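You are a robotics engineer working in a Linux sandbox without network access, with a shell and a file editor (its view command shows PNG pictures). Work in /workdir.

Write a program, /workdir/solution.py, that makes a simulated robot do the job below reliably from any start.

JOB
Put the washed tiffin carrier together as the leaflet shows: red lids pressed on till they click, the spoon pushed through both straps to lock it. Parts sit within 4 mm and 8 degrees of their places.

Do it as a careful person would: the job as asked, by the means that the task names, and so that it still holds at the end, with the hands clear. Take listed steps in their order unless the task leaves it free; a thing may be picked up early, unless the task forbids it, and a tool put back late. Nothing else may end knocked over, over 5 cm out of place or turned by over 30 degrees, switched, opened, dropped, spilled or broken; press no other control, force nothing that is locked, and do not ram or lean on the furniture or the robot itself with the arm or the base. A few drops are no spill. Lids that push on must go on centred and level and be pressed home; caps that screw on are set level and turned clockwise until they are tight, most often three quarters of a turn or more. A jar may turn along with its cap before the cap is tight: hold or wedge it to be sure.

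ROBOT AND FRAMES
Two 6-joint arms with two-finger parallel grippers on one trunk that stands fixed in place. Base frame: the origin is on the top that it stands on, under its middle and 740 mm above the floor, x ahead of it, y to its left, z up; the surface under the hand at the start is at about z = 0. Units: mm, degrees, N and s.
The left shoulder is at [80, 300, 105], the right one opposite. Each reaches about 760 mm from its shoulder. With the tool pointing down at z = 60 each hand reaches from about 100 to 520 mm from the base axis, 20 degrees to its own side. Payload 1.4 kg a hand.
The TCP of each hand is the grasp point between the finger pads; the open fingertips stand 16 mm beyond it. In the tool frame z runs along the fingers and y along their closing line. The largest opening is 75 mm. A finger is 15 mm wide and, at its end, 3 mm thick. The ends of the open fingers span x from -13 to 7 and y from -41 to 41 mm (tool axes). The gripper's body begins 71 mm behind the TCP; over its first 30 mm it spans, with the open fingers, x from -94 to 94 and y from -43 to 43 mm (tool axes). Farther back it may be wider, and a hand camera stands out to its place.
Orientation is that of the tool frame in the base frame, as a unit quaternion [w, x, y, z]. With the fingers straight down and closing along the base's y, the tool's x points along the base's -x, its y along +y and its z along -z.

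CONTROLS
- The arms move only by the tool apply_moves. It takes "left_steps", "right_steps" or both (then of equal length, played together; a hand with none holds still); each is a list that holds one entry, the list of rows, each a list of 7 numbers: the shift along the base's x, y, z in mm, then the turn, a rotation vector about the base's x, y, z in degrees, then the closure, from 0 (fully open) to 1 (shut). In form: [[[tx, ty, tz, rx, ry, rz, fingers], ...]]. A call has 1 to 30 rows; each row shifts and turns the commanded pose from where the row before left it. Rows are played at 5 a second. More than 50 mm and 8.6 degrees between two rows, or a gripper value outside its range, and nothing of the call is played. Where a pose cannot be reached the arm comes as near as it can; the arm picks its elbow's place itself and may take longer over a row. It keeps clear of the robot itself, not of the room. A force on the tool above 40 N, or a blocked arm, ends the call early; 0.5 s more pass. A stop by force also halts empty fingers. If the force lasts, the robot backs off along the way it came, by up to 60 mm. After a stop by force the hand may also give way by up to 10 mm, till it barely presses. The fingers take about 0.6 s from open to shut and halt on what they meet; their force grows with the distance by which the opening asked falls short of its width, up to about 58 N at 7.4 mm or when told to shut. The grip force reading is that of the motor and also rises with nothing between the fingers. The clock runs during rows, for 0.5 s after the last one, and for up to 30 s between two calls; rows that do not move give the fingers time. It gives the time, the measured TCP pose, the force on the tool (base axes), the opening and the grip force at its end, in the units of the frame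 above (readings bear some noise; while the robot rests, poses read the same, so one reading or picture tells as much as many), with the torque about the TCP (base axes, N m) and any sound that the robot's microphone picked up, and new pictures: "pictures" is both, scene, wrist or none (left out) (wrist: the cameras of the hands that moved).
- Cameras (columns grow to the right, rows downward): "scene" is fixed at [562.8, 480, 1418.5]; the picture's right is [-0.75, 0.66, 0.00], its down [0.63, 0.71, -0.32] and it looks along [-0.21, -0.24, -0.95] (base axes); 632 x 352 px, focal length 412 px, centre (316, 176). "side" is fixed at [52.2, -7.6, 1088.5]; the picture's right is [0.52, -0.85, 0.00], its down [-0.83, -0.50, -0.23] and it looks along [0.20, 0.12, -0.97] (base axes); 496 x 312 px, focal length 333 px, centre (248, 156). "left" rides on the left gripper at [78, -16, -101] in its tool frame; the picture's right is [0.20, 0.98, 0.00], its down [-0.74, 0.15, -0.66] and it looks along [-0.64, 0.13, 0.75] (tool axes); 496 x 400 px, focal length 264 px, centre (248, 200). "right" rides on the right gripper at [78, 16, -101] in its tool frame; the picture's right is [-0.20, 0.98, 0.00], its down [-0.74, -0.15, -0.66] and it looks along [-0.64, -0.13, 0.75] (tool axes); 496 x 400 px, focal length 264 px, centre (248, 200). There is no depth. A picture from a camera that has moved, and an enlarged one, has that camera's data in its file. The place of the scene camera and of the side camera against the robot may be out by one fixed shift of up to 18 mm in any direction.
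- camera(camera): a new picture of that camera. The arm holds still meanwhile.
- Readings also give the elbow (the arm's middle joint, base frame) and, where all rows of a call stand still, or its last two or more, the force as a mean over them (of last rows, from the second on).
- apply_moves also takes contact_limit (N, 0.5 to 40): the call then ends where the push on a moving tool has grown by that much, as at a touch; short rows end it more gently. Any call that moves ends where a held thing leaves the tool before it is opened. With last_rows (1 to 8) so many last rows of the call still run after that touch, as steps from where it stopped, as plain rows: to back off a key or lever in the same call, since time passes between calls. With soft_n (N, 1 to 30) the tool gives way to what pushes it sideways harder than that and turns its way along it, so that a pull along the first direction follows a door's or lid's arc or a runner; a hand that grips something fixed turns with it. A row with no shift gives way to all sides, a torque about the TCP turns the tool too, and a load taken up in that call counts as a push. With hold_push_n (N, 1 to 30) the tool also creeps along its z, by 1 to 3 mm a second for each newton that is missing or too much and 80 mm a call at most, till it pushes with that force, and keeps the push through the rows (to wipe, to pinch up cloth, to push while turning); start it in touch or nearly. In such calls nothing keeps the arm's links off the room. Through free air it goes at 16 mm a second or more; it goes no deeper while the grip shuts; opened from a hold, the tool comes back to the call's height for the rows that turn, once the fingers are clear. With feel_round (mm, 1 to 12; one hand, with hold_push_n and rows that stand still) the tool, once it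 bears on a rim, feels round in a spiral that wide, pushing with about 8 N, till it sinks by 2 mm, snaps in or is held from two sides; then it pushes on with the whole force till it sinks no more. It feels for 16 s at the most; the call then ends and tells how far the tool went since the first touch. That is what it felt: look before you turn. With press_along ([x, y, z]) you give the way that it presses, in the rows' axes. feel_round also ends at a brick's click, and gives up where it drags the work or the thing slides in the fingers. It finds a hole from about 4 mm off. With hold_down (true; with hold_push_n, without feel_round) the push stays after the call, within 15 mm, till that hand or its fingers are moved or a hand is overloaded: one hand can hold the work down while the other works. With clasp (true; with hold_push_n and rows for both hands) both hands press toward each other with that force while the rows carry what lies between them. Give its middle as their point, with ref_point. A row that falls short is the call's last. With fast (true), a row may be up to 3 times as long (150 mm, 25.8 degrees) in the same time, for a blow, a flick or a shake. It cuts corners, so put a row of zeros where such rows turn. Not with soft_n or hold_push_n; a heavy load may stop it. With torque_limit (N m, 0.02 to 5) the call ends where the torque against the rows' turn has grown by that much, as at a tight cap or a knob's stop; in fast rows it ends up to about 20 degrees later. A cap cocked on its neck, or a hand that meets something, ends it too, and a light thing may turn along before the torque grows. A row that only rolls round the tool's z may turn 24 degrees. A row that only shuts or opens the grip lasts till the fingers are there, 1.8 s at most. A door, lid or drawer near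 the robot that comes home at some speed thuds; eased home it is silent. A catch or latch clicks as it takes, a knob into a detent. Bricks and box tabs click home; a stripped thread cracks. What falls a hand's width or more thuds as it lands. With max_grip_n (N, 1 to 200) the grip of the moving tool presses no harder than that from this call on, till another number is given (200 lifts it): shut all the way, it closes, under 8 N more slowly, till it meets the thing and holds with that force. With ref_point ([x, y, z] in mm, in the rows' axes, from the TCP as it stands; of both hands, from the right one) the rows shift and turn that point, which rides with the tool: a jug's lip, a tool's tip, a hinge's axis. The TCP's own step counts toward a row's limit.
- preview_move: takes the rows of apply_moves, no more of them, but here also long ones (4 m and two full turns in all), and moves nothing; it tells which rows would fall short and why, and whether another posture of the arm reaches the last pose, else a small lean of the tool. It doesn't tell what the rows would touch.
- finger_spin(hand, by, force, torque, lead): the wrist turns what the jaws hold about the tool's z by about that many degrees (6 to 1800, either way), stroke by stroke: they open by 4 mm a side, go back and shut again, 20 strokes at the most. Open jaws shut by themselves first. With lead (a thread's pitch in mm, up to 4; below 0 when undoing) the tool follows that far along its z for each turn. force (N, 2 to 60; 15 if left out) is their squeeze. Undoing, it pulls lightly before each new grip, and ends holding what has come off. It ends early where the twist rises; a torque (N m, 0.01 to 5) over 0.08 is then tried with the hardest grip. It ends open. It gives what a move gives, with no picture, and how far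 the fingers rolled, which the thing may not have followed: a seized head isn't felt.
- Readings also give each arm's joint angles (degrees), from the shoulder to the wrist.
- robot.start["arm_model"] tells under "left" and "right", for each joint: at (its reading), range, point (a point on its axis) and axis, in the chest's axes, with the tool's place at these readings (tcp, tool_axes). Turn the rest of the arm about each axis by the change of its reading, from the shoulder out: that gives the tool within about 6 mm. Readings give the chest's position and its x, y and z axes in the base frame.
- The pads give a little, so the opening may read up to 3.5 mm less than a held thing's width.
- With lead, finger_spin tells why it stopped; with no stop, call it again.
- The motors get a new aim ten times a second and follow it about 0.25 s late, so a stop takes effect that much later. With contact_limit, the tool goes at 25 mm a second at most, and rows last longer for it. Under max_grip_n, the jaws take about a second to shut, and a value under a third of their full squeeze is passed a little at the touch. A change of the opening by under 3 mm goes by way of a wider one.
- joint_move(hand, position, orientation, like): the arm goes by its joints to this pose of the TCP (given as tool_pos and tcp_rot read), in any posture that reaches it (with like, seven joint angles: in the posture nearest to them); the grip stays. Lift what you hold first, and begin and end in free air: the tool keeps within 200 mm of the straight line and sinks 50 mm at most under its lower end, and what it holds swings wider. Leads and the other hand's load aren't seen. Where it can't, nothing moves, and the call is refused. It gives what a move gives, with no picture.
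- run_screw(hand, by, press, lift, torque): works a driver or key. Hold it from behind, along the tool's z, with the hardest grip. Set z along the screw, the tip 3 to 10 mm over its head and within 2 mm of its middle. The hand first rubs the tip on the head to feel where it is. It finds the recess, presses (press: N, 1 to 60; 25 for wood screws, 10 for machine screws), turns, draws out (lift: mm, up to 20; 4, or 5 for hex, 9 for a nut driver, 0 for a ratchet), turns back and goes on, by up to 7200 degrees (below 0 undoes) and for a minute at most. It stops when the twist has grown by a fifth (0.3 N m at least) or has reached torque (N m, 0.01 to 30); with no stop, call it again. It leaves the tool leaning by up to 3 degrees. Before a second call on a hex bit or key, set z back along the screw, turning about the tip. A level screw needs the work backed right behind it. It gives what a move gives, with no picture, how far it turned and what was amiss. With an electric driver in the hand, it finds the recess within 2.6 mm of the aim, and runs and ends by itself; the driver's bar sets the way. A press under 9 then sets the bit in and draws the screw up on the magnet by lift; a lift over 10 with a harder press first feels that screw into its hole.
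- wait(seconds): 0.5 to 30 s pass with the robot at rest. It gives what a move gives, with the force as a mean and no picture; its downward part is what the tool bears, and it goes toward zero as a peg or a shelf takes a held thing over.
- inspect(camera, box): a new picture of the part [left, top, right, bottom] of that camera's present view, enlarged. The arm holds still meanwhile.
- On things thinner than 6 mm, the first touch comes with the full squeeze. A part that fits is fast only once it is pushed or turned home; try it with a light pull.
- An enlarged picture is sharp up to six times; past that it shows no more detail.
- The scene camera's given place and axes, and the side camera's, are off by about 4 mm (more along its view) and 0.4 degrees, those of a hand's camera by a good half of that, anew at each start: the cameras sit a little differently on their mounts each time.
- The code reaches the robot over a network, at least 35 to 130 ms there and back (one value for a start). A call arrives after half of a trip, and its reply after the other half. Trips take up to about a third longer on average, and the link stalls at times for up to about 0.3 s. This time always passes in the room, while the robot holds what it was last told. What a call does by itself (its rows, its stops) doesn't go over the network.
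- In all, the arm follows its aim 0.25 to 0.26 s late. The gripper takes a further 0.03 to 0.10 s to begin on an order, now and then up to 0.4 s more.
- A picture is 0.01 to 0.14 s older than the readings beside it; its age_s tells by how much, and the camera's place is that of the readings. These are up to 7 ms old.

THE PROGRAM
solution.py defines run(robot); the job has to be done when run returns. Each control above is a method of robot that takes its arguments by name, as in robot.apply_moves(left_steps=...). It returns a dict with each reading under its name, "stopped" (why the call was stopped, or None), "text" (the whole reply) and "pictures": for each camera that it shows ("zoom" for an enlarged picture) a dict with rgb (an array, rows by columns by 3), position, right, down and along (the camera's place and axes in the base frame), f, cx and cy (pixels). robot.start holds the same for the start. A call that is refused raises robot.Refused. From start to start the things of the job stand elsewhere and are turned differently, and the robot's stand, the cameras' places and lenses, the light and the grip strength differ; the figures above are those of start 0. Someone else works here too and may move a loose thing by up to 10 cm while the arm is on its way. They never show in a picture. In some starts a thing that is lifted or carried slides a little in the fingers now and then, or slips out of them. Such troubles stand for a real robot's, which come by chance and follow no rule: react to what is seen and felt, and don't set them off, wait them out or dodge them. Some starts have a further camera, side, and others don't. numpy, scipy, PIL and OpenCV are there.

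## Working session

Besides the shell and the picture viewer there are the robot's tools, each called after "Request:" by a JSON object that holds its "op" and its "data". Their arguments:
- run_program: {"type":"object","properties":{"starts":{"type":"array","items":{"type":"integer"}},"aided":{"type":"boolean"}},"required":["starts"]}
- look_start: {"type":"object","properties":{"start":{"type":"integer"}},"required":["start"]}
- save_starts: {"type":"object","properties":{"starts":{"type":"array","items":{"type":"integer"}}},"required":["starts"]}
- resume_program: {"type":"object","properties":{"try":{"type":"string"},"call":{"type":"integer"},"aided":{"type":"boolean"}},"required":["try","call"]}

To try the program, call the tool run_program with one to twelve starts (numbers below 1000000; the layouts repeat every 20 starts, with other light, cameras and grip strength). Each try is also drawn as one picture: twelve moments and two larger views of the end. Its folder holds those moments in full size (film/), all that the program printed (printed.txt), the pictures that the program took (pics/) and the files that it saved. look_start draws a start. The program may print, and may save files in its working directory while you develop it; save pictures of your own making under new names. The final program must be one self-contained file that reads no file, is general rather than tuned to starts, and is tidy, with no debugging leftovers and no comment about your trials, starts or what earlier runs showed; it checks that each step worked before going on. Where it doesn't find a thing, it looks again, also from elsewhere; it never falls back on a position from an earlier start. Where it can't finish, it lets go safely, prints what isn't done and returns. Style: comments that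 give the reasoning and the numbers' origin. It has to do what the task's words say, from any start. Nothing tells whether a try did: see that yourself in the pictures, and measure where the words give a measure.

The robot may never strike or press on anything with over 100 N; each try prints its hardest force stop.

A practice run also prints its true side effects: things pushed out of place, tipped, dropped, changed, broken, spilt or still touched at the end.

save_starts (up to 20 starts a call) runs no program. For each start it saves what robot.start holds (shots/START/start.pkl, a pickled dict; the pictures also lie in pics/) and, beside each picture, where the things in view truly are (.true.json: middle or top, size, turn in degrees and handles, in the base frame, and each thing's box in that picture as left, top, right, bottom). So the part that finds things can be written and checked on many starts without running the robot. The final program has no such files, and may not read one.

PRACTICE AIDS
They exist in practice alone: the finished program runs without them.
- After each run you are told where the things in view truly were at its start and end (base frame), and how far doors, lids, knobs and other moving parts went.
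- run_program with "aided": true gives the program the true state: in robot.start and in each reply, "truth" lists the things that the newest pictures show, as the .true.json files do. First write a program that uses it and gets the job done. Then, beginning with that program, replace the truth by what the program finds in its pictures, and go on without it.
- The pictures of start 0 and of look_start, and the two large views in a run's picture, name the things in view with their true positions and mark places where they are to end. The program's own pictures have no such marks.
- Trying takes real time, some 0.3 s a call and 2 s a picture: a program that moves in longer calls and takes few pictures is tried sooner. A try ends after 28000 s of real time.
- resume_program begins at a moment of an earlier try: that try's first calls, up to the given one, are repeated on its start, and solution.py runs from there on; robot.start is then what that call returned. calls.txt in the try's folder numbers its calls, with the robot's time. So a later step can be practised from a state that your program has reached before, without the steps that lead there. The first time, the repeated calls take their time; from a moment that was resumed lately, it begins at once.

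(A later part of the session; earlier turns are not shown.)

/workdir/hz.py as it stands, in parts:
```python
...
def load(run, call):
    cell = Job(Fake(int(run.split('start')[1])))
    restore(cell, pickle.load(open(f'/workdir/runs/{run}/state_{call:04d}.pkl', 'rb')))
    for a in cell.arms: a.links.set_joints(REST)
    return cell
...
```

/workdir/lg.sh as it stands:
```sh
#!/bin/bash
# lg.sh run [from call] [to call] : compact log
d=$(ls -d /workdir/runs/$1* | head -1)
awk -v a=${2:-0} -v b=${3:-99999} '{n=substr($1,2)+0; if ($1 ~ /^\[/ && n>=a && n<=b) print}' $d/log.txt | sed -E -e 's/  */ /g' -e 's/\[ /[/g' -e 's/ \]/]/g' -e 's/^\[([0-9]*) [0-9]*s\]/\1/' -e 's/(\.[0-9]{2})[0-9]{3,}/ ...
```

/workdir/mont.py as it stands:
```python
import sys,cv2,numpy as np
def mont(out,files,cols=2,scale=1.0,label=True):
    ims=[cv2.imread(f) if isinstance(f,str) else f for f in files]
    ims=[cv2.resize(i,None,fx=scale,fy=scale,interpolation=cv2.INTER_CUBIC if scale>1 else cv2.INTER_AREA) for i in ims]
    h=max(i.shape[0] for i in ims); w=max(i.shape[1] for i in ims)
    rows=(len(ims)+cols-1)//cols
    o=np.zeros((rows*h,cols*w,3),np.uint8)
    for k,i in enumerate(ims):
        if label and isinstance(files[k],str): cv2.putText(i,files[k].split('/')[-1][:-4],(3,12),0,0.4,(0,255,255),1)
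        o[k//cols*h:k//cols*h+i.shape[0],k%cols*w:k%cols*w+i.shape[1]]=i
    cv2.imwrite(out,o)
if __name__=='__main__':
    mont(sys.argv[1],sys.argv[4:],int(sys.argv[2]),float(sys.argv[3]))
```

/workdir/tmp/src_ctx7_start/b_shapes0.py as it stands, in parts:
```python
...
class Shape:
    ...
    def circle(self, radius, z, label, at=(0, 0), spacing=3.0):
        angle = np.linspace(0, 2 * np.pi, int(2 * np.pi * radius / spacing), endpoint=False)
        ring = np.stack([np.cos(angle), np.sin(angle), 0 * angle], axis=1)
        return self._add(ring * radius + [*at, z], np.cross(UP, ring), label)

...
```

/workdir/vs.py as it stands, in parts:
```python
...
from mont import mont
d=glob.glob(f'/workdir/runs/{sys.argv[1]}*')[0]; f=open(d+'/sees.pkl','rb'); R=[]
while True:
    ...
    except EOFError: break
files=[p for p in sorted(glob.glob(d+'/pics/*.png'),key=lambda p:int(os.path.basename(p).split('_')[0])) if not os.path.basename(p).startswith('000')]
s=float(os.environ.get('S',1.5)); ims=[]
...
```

Request:
{"op": "resume_program", "data": {"try": "017_start0", "call": 435, "aided": true}}

```text
start 0: the program ran to its end; ended at 1687 s after 941 calls; force stops 0; side effects: tiffin spoon is still touched; picture: runs/020_start0/film.png
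truly, at the start (base frame, mm): tiffin frame middle [350.0, 150.0, 92.0], turned -90.0 degrees; two-well tin middle [290.0, 330.0, 28.0], turned -50.0 degrees; pickle pot middle [149.0, -2.0, 15.0], turned -73.0 degrees; pickle pot middle [112.0, -107.0, 15.0], turned 62.0 degrees; two-well tin middle [290.0, 490.0, 28.0], turned -50.0 degrees; pickle pot middle [374.0, -381.0, 15.0], turned -99.0 degrees; pickle pot middle [295.0, -219.0, 19.0], turned -90.0 degrees; deep grooved tin middle [450.0, 330.0, 33.0], turned -50.0 degrees; long divider middle [495.0, -180.0, 18.0], turned -90.0 degrees; short divider middle [445.0, -180.0, 18.0], turned -90.0 degrees; flat inner lid middle [468.0, -25.0, 11.0], turned -90.0 degrees; black-knobbed lid middle [450.0, 490.0, 15.0], turned -90.0 degrees; carrying handle middle [340.0, -287.0, 32.0], turned 0.0 degrees; locking spoon middle [235.0, -90.0, 14.0], turned -90.0 degrees; pickle pot lid middle [368.0, 15.0, 9.0], turned -90.0 degrees; pickle pot lid middle [309.0, -64.0, 9.0], turned 92.0 degrees
truly, at the end (base frame, mm): tiffin frame middle [351.0, 150.0, 92.0], turned -90.0 degrees; two-well tin middle [352.0, 149.0, 124.0], turned -89.0 degrees; pickle pot middle [324.0, 149.0, 23.0], turned -81.0 degrees; pickle pot middle [382.0, 149.0, 119.0], turned -137.0 degrees; two-well tin middle [352.0, 149.0, 28.0], turned -90.0 degrees; pickle pot middle [323.0, 148.0, 118.0], turned -34.0 degrees; pickle pot middle [382.0, 149.0, 23.0], turned -58.0 degrees; deep grooved tin middle [352.0, 150.0, 76.0], turned -90.0 degrees; long divider middle [353.0, 149.0, 66.0], turned 90.0 degrees; short divider middle [353.0, 150.0, 66.0], turned 180.0 degrees; flat inner lid middle [354.0, 150.0, 87.0], turned -37.0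 degrees; black-knobbed lid middle [353.0, 149.0, 152.0], turned -132.0 degrees; carrying handle middle [352.0, 151.0, 191.0], turned 90.0 degrees; locking spoon middle [304.0, 3.0, 177.0], turned -143.0 degrees; pickle pot lid middle [324.0, 149.0, 36.0], turned -24.0 degrees; pickle pot lid middle [382.0, 149.0, 36.0], turned 122.0 degrees
^^^^^^^^^^^^^^^^^^^^^^^^^^^^^^^^^^^^^^^^^^^^^^^^^^^^^^^^^^^^^^^
  File "solution.py", line 2485, in call
    r = plain(self, arm, *a, **k)
  File "solution.py", line 2216, in place
    raise Trouble(f"the {part.kind.name} isn't seen in the hand")
<run_path>.Trouble: the spoon isn't seen in the hand
```

View /workdir/runs/020_start0/film.png

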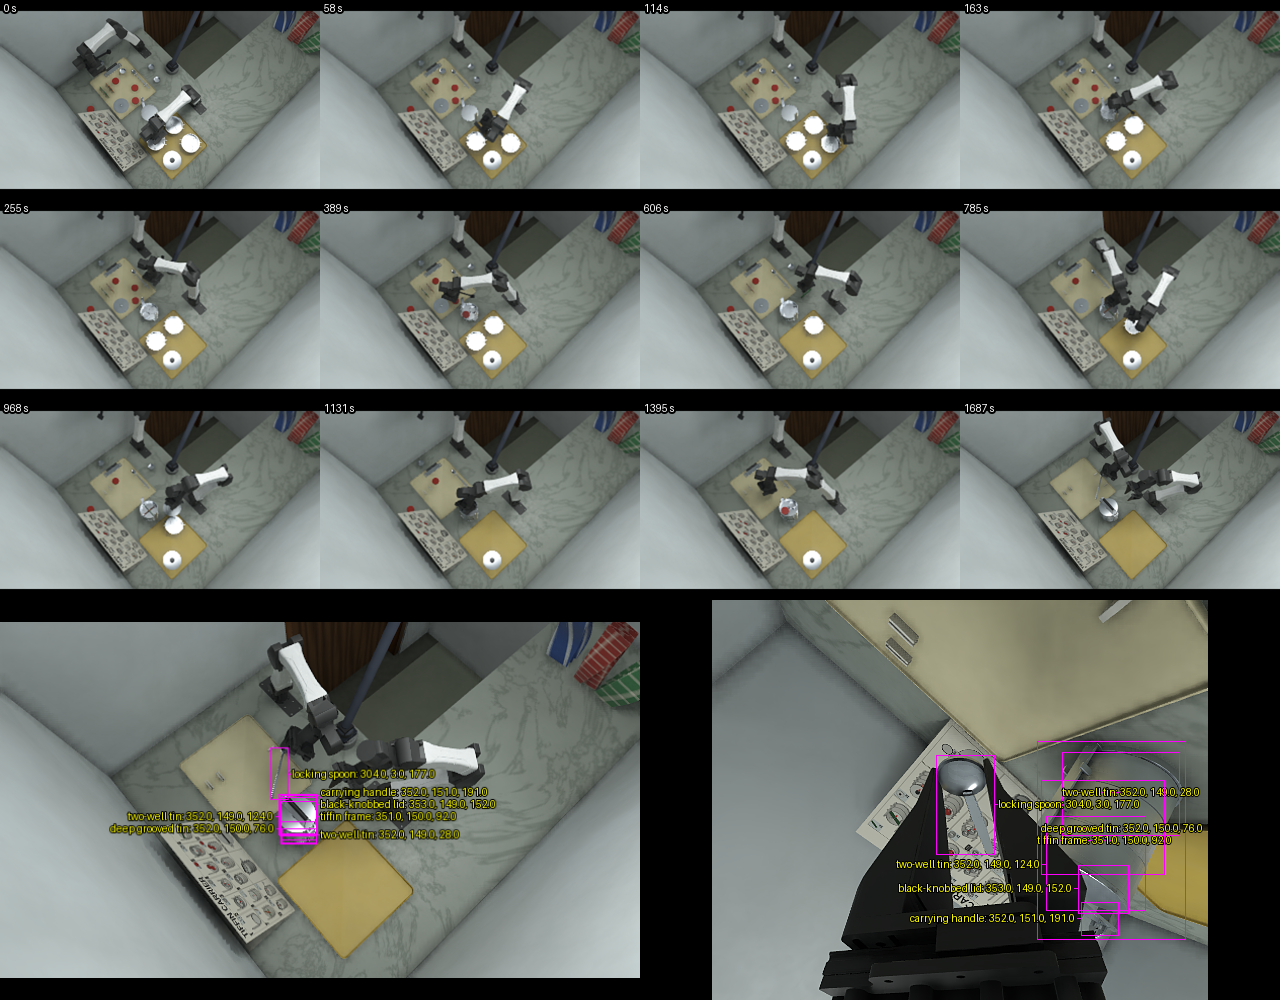

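```bash
cd /workdir; ./lg.sh 020 | grep -v "glide\|see " | cut -c1-190
```

```text
436 PUT long divider cpu 1
436 fetch long divider right worth -5.58 wanted left 0.11 [495.01 -172.65 4.] tilt 26.0 [-13.95 0. 35.45]
436 relay long divider right 7.96 [170. 120. 0.] 0.0 0
436 PICK right long divider
452 width 2.0
452 PLACE right long divider
454 way 0 0 12.0
471 enter 3 0 True [-1.87 0.47 0.36 0.13]
477 after True [0.88 2.99 5.34 0.31]
477 truth long divider [168.0, 120.0, 14.0] 180.0 0 [0.0, 28.0] belief [170.41 117.68 0.88] -0.3
477 fetch long divider left worth 0.35 wanted left 0.12 [170.41 117.68 0.88] tilt 15.99 [-20.48 0. 35.31]
477 PICK left long divider
495 width 1.7
495 PLACE left long divider
497 way 3 0 -2.59
500 way 3 0 -2.33
502 watch 17 0.62
524 enter 26.0 0 False [20.49 0.37 0.6 0.05]
535 after True [0.18 0.34 0.12 0.02]
535 truth deep grooved tin [352.0, 150.0, 76.0] -91.0 1 [47.0, 106.0] belief [353.17 149.54 51.83] -90.6
535 truth long divider [353.0, 149.0, 66.0] 90.0 1 [51.0, 80.0] belief [353.17 149.54 51.83] -90.6
535 PUT short divider cpu 15
535 fetch short divider right worth 3.92 wanted left 6.85 [443.74 -178.8 4.] tilt 34.0 [-27.03 0. 35.18]
535 PICK right short divider
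553 width 1.7
553 PLACE right short divider
555 way 4 -10 4.16
558 way 4 -10 4.21
559 watch 1 0.04
587 enter 28.0 0 False [38.43 4.46 2.37 0.13]
607 enter 28.0 1 False [20.48 5.36 2.58 0.07]
624 enter 28.0 2 False [28.82 3.25 3.68 0.15]
628 TROUBLE the right arm can't reach that far
631 PLACE right short divider
634 TROUBLE the short divider sits badly in the hand
634 PLACE right short divider
636 way 0 0 12.0
655 enter 3 0 True [-1.05 0.79 0.8 0.22]
661 after True [-0.08 0.9 0.14 0.17]
661 truth short divider [149.0, 98.0, 14.0] -180.0 0 [0.0, 28.0] belief [149.59 99.78 -0.08] 0.1
661 fetch short divider left worth 7.03 wanted left 6.85 [149.59 99.78 -0.08] tilt 15.99 [-24.48 0. 35.31]
661 PICK left short divider
677 width 1.7
677 PLACE left short divider
679 way 3 0 10.67
682 way 3 0 10.75
683 watch 12 0.52
705 enter 28.0 0 False [23.05 1.14 0.81 0.09]
726 enter 14.0 0 False [8.01 0.31 0.81 0.03]
736 after True [-0.04 0.06 0.4 0.47]
736 truth deep grooved tin [352.0, 149.0, 76.0] -90.0 1 [47.0, 106.0] belief [351.92 150.46 51.71] -0.1
736 truth long divider [352.0, 149.0, 66.0] 90.0 1 [51.0, 80.0] belief [351.92 150.46 51.71] -0.1
736 truth short divider [351.0, 150.0, 66.0] 179.0 1 [51.0, 80.0] belief [351.92 150.46 51.71] -0.1
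736 PUT flat lid cpu 52
736 fetch flat lid left worth 4.10 wanted left 4.19 [466.9 -25.02 3.89] tilt 30.0 [-3.64 2.65 21.86]
736 PICK left flat lid
756 width 13.9
756 PLACE left flat lid
758 way 27 0 4.35
761 way 27 0 4.34
783 enter 3 0 True [0.36 1.45 0.47 0.]
789 after True [0.13 0.65 0.23 0.]
789 truth flat inner lid [353.0, 150.0, 87.0] -37.0 1 [79.0, 95.0] belief [352.91 150.16 79.78] 52.7
789 PUT two-well tin cpu 59
789 fetch two-well tin left worth 7.30 wanted left 8.0 [290.37 331.49 4.04] tilt 35.99 [-40.08 43.21 48.06]
789 PICK left two-well tin
808 width 2.6
808 PLACE left two-well tin
810 way 0 0 12.0
813 way 0 0 12.0
850 enter 6 0 False [-0.14 2.59 0.3 0.3]
856 after True [0.04 0.56 0.14 0.7]
856 truth two-well tin [352.0, 149.0, 124.0] -89.0 1 [99.0, 149.0] belief [351.99 150.47 99.52] 90.6
856 PUT pot cpu 64
856 fetch pot left worth 3.38 wanted left 3.17 [110.64 -106.9 0.] tilt 38.0 [5.06 2.25 32.92]
856 PICK left pot
874 width 43.2
874 PLACE left pot
876 way 6 0 4.71
880 way 6 0 4.90
896 enter 3 0 True [0.27 1.27 0.6 0.]
902 after True [0.23 1.17 0.5 0.]
902 truth pickle pot [382.0, 149.0, 119.0] -137.0 1 [104.0, 134.0] belief [382.87 149.94 104.] 162.1
902 PUT pot cpu 68
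902 fetch pot left worth -inf wanted left 1.14 [372.13 -383.8 0.] tilt 19.99 [3.08 0. 32.75]
902 relay pot right 6.76 [350. -20. 4.] 0.0 0
902 PICK right pot
921 width 43.6
921 PLACE right pot
923 way 5 0 12.0
938 enter 3 0 True [-0.78 2.1 1.2 0.]
944 after True [0.01 2.15 0.28 0.]
944 truth pickle pot [353.0, -22.0, 19.0] -40.0 0 [4.0, 34.0] belief [351.11 -20.97 4.01] 60.0
944 fetch pot left worth 1.42 wanted left 1.17 [351.11 -20.97 4.01] tilt 20.00 [-0.95 2.93 38.43]
944 PICK left pot
963 width 43.6
963 PLACE left pot
965 way 28 0 1.41
968 way 28 0 1.41
985 enter 3 0 True [-0.28 1.63 0.96 0.]
991 after True [0.19 1.32 0.06 0.]
991 truth pickle pot [324.0, 149.0, 118.0] -34.0 1 [103.0, 134.0] belief [323.23 150.34 103.72] 66.7
991 PUT red lid cpu 75
991 fetch red lid left worth 2.47 wanted left 2.39 [379.52 -200.41 4.] tilt 38.00 [-3.71 4.12 19.42]
991 PICK left red lid
995 TROUBLE the left arm can't reach that far
996 fetch red lid left worth 1.94 wanted left 2.40 [384.81 -205.97 4.02] tilt 46.0 [-5.24 3.81 18.65]
996 PICK left red lid
1012 width 49.8
1012 PLACE left red lid
1014 way 20 0 3.24
1017 way 20 0 3.17
1034 reply {'heard': 'snap'}
1041 PUT red lid cpu 79
1041 fetch red lid right worth -3.41 wanted left 2.23 [655.31 -144.08 -0.] tilt 46.0 [-6.33 1.35 18.65]
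1041 relay red lid right 6.11 [350. -40. 4.] 0.0 0
1041 PICK right red lid
1063 width 50.2
1063 PLACE right red lid
1065 way 6 0 0.20
1083 enter 3 0 False [-2.2 1.25 0.21 0.]
1089 after True [-0.3 1.24 0.09 0.]
1089 fetch red lid left worth 2.27 wanted left 2.20 [349.64 -40.82 3.7] tilt 20.00 [-0.32 3.06 19.93]
1089 PICK left red lid
1105 width 49.8
1105 PLACE left red lid
1107 way 1 0 1.80
1110 way 2 0 1.88
1129 reply {'heard': 'snap'}
1136 PUT knobbed lid cpu 84
1136 fetch knobbed lid left worth 7.55 wanted left 7.4 [450.99 492.83 4.] tilt 29.99 [-4.11 1.83 27.86]
1136 PICK left knobbed lid
1153 width 30.0
1153 PLACE left knobbed lid
1155 way 19 0 12.0
1158 way 19 0 12.0
1176 enter 6 0 True [-1.08 0.33 0.51 0.]
1181 after True [-0.13 0.25 0.13 0.]
1181 truth black-knobbed lid [352.0, 149.0, 152.0] -132.0 1 [141.0, 163.0] belief [351.65 150.59 142.4] -42.2
1181 PUT handle cpu 87
1181 fetch handle right worth 7.22 wanted right 6.92 [338.52 -286.86 4.] tilt 52.0 [-7.09 0. 52.37]
1181 PICK right handle
1199 width 14.9
1199 PLACE right handle
1201 way 0 0 12.0
1204 way 0 0 12.0
1232 enter 3 0 False [-0.42 2.35 0.86 0.16]
1238 after True [-0.15 1.26 0.31 0.23]
1238 truth carrying handle [352.0, 151.0, 191.0] 90.0 1 [162.0, 219.0] belief [350.34 152.5 162.98] 89.7
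1238 PUT spoon cpu 91
1238 fetch spoon right worth 3.61 wanted right 7.96 [233.93 -89.28 14.2] tilt 26.0 [86.45 -0. 10.95]
1238 PICK right spoon
1256 width 25.1
1256 PLACE right spoon
1258 way 3 0 12.0
1261 way 3 0 12.0
1262 watch 11 1.11
1281 enter 156.2 0 False [149.92 1.62 13.62 3.38]
1298 enter 156.2 1 False [135.18 10.22 8.21 8.91]
1315 enter 156.2 2 False [145.54 18.41 10.11 13.7]
1332 enter 156.2 3 False [159.93 29.73 21.41 5.86]
1345 enter 156.2 4 False [150.89 1.34 8.29 8.32]
1361 enter 156.2 5 False [159.8 11.25 8.47 13.68]
1365 TROUBLE the right arm can't reach that far
1368 PLACE right spoon
1370 TROUBLE the spoon isn't seen in the hand
1370 TROUBLE there is no place to put the spoon down
1370 PLACE right spoon
1372 TROUBLE the spoon isn't seen in the hand
1372 TROUBLE there is no place to put the spoon down
1372 PLACE right spoon
1374 TROUBLE the spoon isn't seen in the hand
1374 TROUBLE there is no place to put the spoon down
1374 PLACE right spoon
1376 TROUBLE the spoon isn't seen in the hand
1376 Traceback (most recent call last):
```

```bash
cd /workdir && ./lg.sh 020 1238 1300 | cut -c1-150
```

```text
1238 see 1238 handle: OK 0.96/6/110 [2.2 -0.3 -0.4 0.2 0.3 -0.3] sd [1.1 1. 0.6]
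1238 after True [-0.15 1.26 0.31 0.23]
1238 truth carrying handle [352.0, 151.0, 191.0] 90.0 1 [162.0, 219.0] belief [350.34 152.5 162.98] 89.7
1238 PUT spoon cpu 91
1238 fetch spoon right worth 3.61 wanted right 7.96 [233.93 -89.28 14.2] tilt 26.0 [86.45 -0. 10.95]
1238 PICK right spoon
1242 see 1242 spoon: OK 0.88/1/194 [-1.3 0.1 0.7 0. -0. 0.3] sd [2.4 1.6 5.]
1243 glide r z=85.9 miss [-1. -3.5 2.3] 1.0 F [-3. -1. -2.] 
1244 glide r z=85.9 miss [-2.1 -1.4 1.5] 0.6 F [-3. 0. -3.] 
1245 glide r z=85.9 miss [-0.3 -1.5 1.2] 0.4 F [-1. -0. -3.] 
1246 glide r z=71.7 miss [-0.1 0.8 0.2] 0.4 F [-1. 1. 2.] 
1247 glide r z=57.5 miss [0.6 -0.6 0.4] 0.4 F [0. -1. 3.] 
1248 glide r z=43.3 miss [0.9 -0.1 0.6] 0.2 F [0. -0. 2.] 
1250 see 1250 spoon: OK 0.85/3/192 0.86/0/190 [-0.2 0.8 0.6 0. 0.1 -0.1] sd [1. 0.6 1.]
1251 glide r z=29.3 miss [0.5 -0.4 -0.] 0.2 F [-0. 1. 2.] 
1252 glide r z=26.3 miss [-1. -0.3 -0.3] 0.1 F [-1. 0. 2.] 
1253 glide r z=26.3 miss [-0.2 0.3 0.2] 0.3 F [3. 1. 1.] 
1255 glide r z=55.7 miss [-1.4 -0.3 -0.3] 0.7 F [-1. 1. -3.] 
1256 glide r z=85.7 miss [-1.7 -0.5 -0.3] 0.4 F [-2. 0. -3.] 
1256 width 25.1
1256 PLACE right spoon
1258 see 1258 spoon: OK 0.64/2/182 0.67/3/183 [-1.2 -0. 0.2 0.5 -0.9 -0.1] sd [1.8 1.5 0.8]
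1258 way 3 0 12.0
1261 see 1261 frame: OK 0.86/5/370 [-0.2 -1.7 0.2 0.1 -0.1 -0.2] sd [1. 1.1 0.9]
1261 way 3 0 12.0
1262 watch 11 1.11
1265 see 1265 spoon: OK 0.80/4/182 0.80/6/180 [-0.8 0.1 0.1 0.6 0.4 -0.1] sd [1.3 0.2 0.5]
1265 see 1265 frame: OK 0.64/2/307 0.64/1/290 [-0.5 -0.3 -0.8 0.1 0.1 -0.1] sd [0.7 0.9 0.8]
1266 see 1266 frame: OK 0.63/4/166 0.72/18/191 [0.2 -0.6 0.6 -0.1 -0.2 -0.1] sd [1. 0.9 0.6]
1266 see 1266 spoon: OK 0.67/89/169 0.92/14/183 [-0.8 5.3 -10.8 -14.6 0.7 7.2] sd [1.3 0.8 0.9]
1267 glide r z=168.6 miss [6. 1.8 3.5] 1.5 F [3. 1. 3.] 
1268 glide r z=168.6 miss [-0.8 1.4 1.3] 0.2 F [4. 1. 3.] 
1269 glide r z=168.6 miss [-0.5 0.2 0.8] 0.3 F [-2. -2. -4.] 
1271 see 1271 spoon: OK 0.72/9/185 0.74/19/167 [-7.7 -3.3 0.6 0.8 -0.3 -7.5] sd [4.1 3.4 0.8]
1271 see 1271 frame: OK 0.77/14/201 0.77/4/193 [2.1 0.9 2.7 0.1 -0.4 0.2] sd [0.8 1. 0.8]
1272 see 1272 frame: OK 0.57/3/197 0.71/11/199 [9.3 7.2 -0.6 0. 0. -2.8] sd [0.4 0.7 0.4]
1272 see 1272 spoon: OK 0.80/8/155 0.93/4/156 [1.1 1.3 -0.9 -13. 0.5 -3.8] sd [1.7 0.8 0.5]
1273 glide r z=168.7 miss [0.2 1.4 0.1] 0.8 F [3. 1. 3.] 
1274 glide r z=168.7 miss [-0.5 -0.3 -0.2] 0.2 F [1. 2. 2.] 
1275 glide r z=168.7 miss [1. -0. 0.9] 0.4 F [-2. -2. -2.] 
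1276 glide r z=168.7 miss [0.1 0.1 -0.1] 0.3 F [-2. -3. -4.] 
1277 glide r z=168.7 miss [-0.4 0.7 1.1] 0.3 F [-2. -2. -3.] 
1278 glide r z=168.7 miss [-0.3 -0.6 -0.8] 0.1 F [-2. -2. -3.] 
1280 see 1280 spoon: OK 0.71/15/69 0.89/8/67 [-3. -6.4 -7.5 3.7 -11.3 -2.2] sd [4.1 3.8 0.7]
1280 see 1280 frame: NO 0.60/67/316 0.61/14/362 [-12.2 -8.2 -1.1 -0.1 0.2 1.9] sd [0.9 1.6 0.8]
1281 see 1281 frame: OK 0.63/2/177 0.73/3/223 [0. 5.1 -0.3 -0. 0. 0.4] sd [0.6 1.3 0.3]
1281 see 1281 spoon: OK 0.34/10/160 0.80/9/160 [3.2 1.2 5.7 -17.5 8.6 0.1] sd [4.6 1. 1.1]
1281 enter 156.2 0 False [149.92 1.62 13.62 3.38]
1282 glide r z=168.7 miss [1. 1.9 2.8] 0.8 F [2. 1. 3.] 
1284 see 1284 spoon: OK 0.66/6/81 0.91/6/70 [0.2 -1.4 -3.8 11.4 -10.8 -3.] sd [5.9 3.9 0.7]
1284 see 1284 frame: OK 0.31/12/278 0.65/16/360 [-9.8 -13. -0.8 -0.1 0.1 3.1] sd [0.9 1.6 0.9]
1285 see 1285 frame: OK 0.52/1/165 0.72/9/225 [9.8 7. -0.4 0. -0. -2.8] sd [1.8 1.2 0.4]
1285 see 1285 spoon: OK 0.37/4/163 0.83/13/178 [7.4 0.1 2.7 16.8 15.8 8.9] sd [6.4 1. 0.8]
1286 glide r z=168.7 miss [3.8 -6.8 -8.3] 2.5 F [-4. -1. -2.] 
1287 glide r z=168.7 miss [4.4 -4.1 -4.8] 1.4 F [-5. -2. -3.] 
1288 glide r z=168.7 miss [4.4 -2.1 -1.3] 0.9 F [2. 3. 3.] 
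1289 glide r z=168.7 miss [2.6 -0.2 -0.1] 0.6 F [-4. 0. -2.] 
1290 glide r z=168.7 miss [2.2 -0.4 1.3] 0.5 F [2. 2. 3.] 
1291 glide r z=168.7 miss [1.4 0.8 1.9] 0.5 F [-2. 1. -3.] 
1292 glide r z=168.7 miss [1.2 2.3 2.1] 0.6 F [-5. -4. -4.] 
1293 glide r z=168.7 miss [1.1 3.7 3.7] 0.9 F [-4. -3. -2.] 
1294 glide r z=168.7 miss [-0.5 3.6 3.4] 0.9 F [-4. -3. -2.] 
1295 glide r z=168.7 miss [-7.2 -0.1 -1.1] 1.1 F [2. 1. 2.] 
1297 see 1297 spoon: OK 0.65/12/73 0.91/8/82 [-5.4 -2.5 4.2 12.1 -11.5 -2.8] sd [4.1 2.4 1.9]
1297 see 1297 frame: OK 0.50/9/252 0.69/11/281 [-8.7 -10.4 -1. -0. 0.1 -0.1] sd [1. 1.7 0.9]
1298 see 1298 frame: OK 0.65/5/183 0.72/14/218 [-1.1 -1.3 0.2 -0.1 -0.1 0.] sd [1.6 1.2 0.3]
1298 see 1298 spoon: OK 0.27/3/166 0.91/13/164 [-0. 2.9 2.9 -21.9 12.6 -4.8] sd [4. 0.7 0.9]
1298 enter 156.2 1 False [135.18 10.22 8.21 8.91]
1299 glide r z=168.6 miss [-8.9 4.3 1.9] 2.1 F [3. 2. 2.] 
```

```bash
cd /workdir && grep -o "see 12[5-8][0-9] " runs/020_start0/log.txt | uniq | tr '\n' ' '; S=1.3 C=2 python3 vs.py 020 1258 1264 1265 1272 1273 1280 1281
```

```text
see 1250  see 1258  see 1261  see 1265  see 1266  see 1271  see 1272  see 1280  see 1281  see 1284  see 1285  
```

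```bash
cd /workdir && S=1.25 C=3 python3 vs.py 020 1258 1265 1266 1271 1272 1281
```

```text
(no output)
```

View /workdir/tmp/a.png

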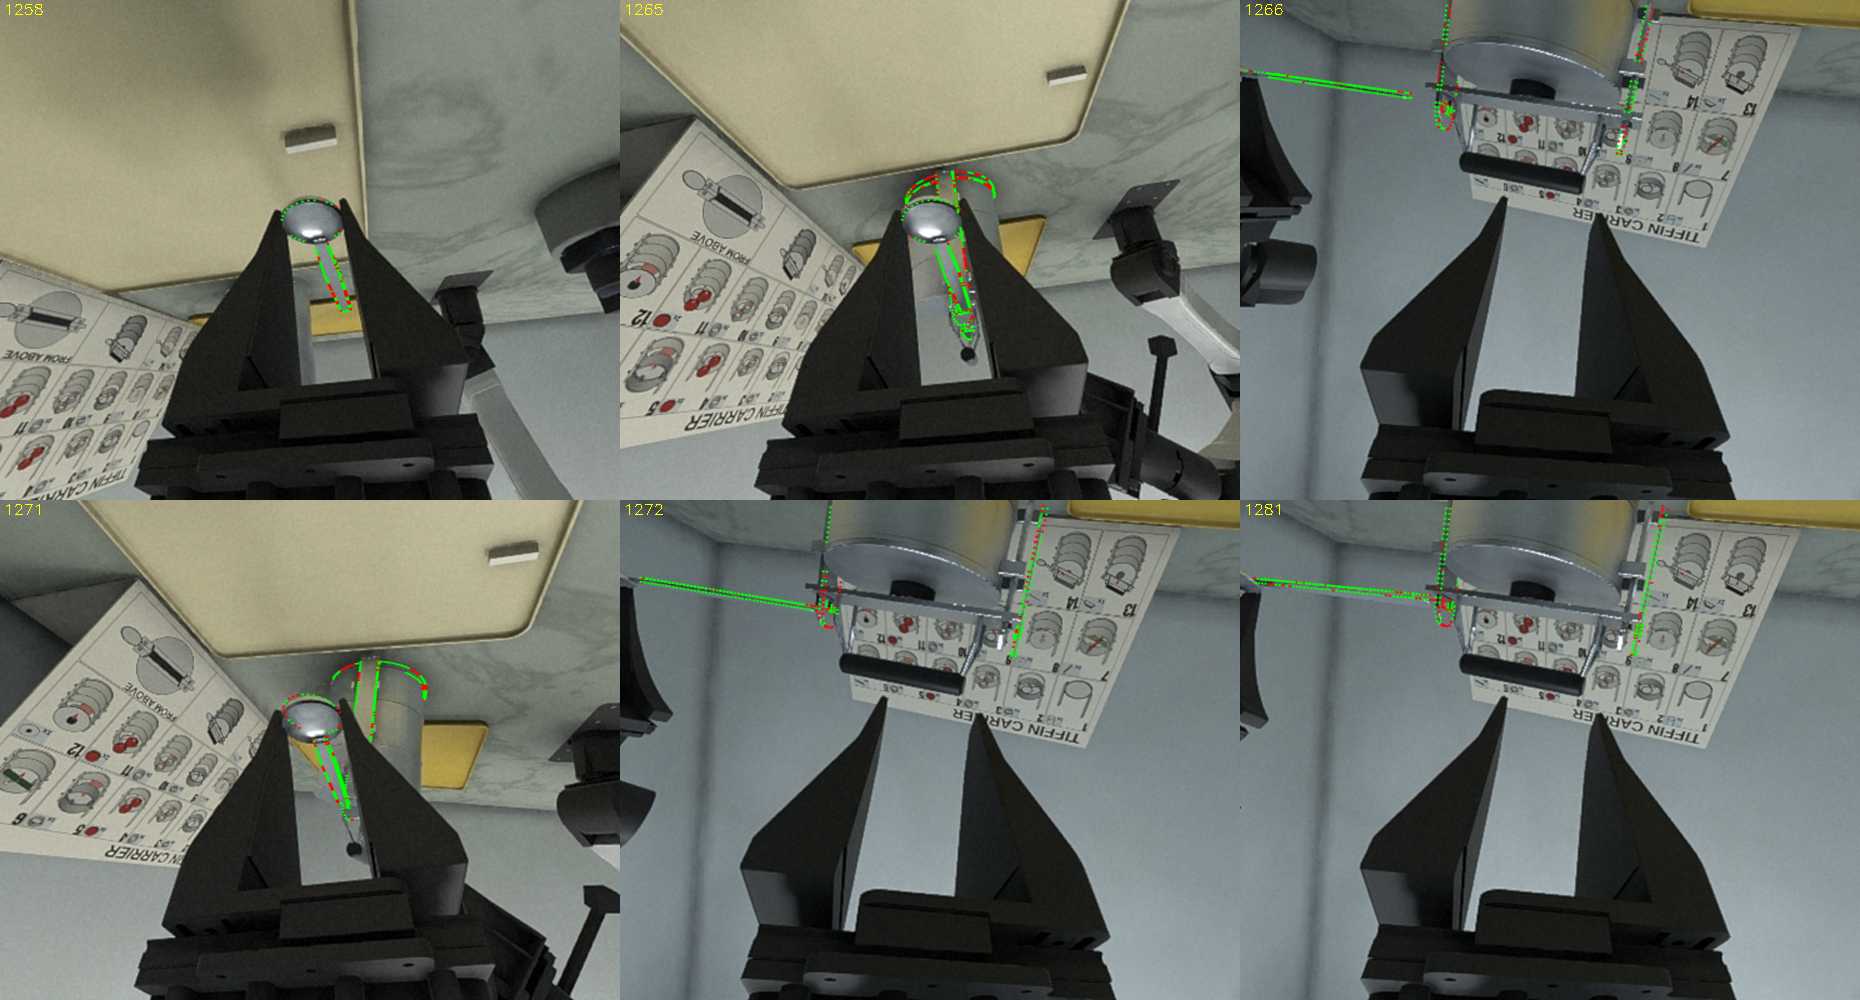

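```bash
cd /workdir && cat > tmp/crop.py <<'EOF'
# crop.py RUN scale n:x0,y0,x1,y1 ... -> tmp/a.png (raw crops; env FIT=1 draws fit, GUESS=1 draws guess)
import sys,glob,pickle,cv2,numpy as np,os
from mont import mont
d=glob.glob(f'/workdir/runs/{sys.argv[1]}*')[0]; f=open(d+'/sees.pkl','rb'); R=[]
while True:
    try: R.append(pickle.load(f))
    except EOFError: break
files=[p for p in sorted(glob.glob(d+'/pics/*.png'),key=lambda p:int(os.path.basename(p).split('_')[0])) if not os.path.basename(p).startswith('000')]
s=float(sys.argv[2]); ims=[]
for a in sys.argv[3:]:
    n,b=a.split(':'); x0,y0,x1,y1=map(int,b.split(',')); rs=[r for r in R if r['n']==int(n)]
    im=cv2.resize(cv2.imread(files[rs[0]['pic']-1])[y0:y1,x0:x1],None,fx=s,fy=s,interpolation=cv2.INTER_CUBIC)
    g=float(os.environ.get('G',1)); im=(255*(im/255.)**g).astype(np.uint8)
    for r in rs:
        for key,env,col in (('pixels','FIT',(0,255,0)),('guessed','GUESS',(255,128,0))):
            if os.environ.get(env) and r[key] is not None:
                for p in r[key]: cv2.circle(im,tuple((((p+.5-(x0,y0))*s-.5)*16).round().astype(int).tolist()),14,col,-1,cv2.LINE_AA,4)
    cv2.putText(im,n,(3,14),0,.5,(0,255,255)); ims.append(im)
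if os.path.exists('/workdir/tmp/a.png'): os.remove('/workdir/tmp/a.png')
mont('/workdir/tmp/a.png',ims,min(int(os.environ.get('C',2)),len(ims)))
EOF
GUESS=1 C=2 python3 tmp/crop.py 020 4 1266:0,20,200,130 1258:200,145,320,255 1242:150,80,350,330 1250:150,100,350,330
```

```text
(no output)
```

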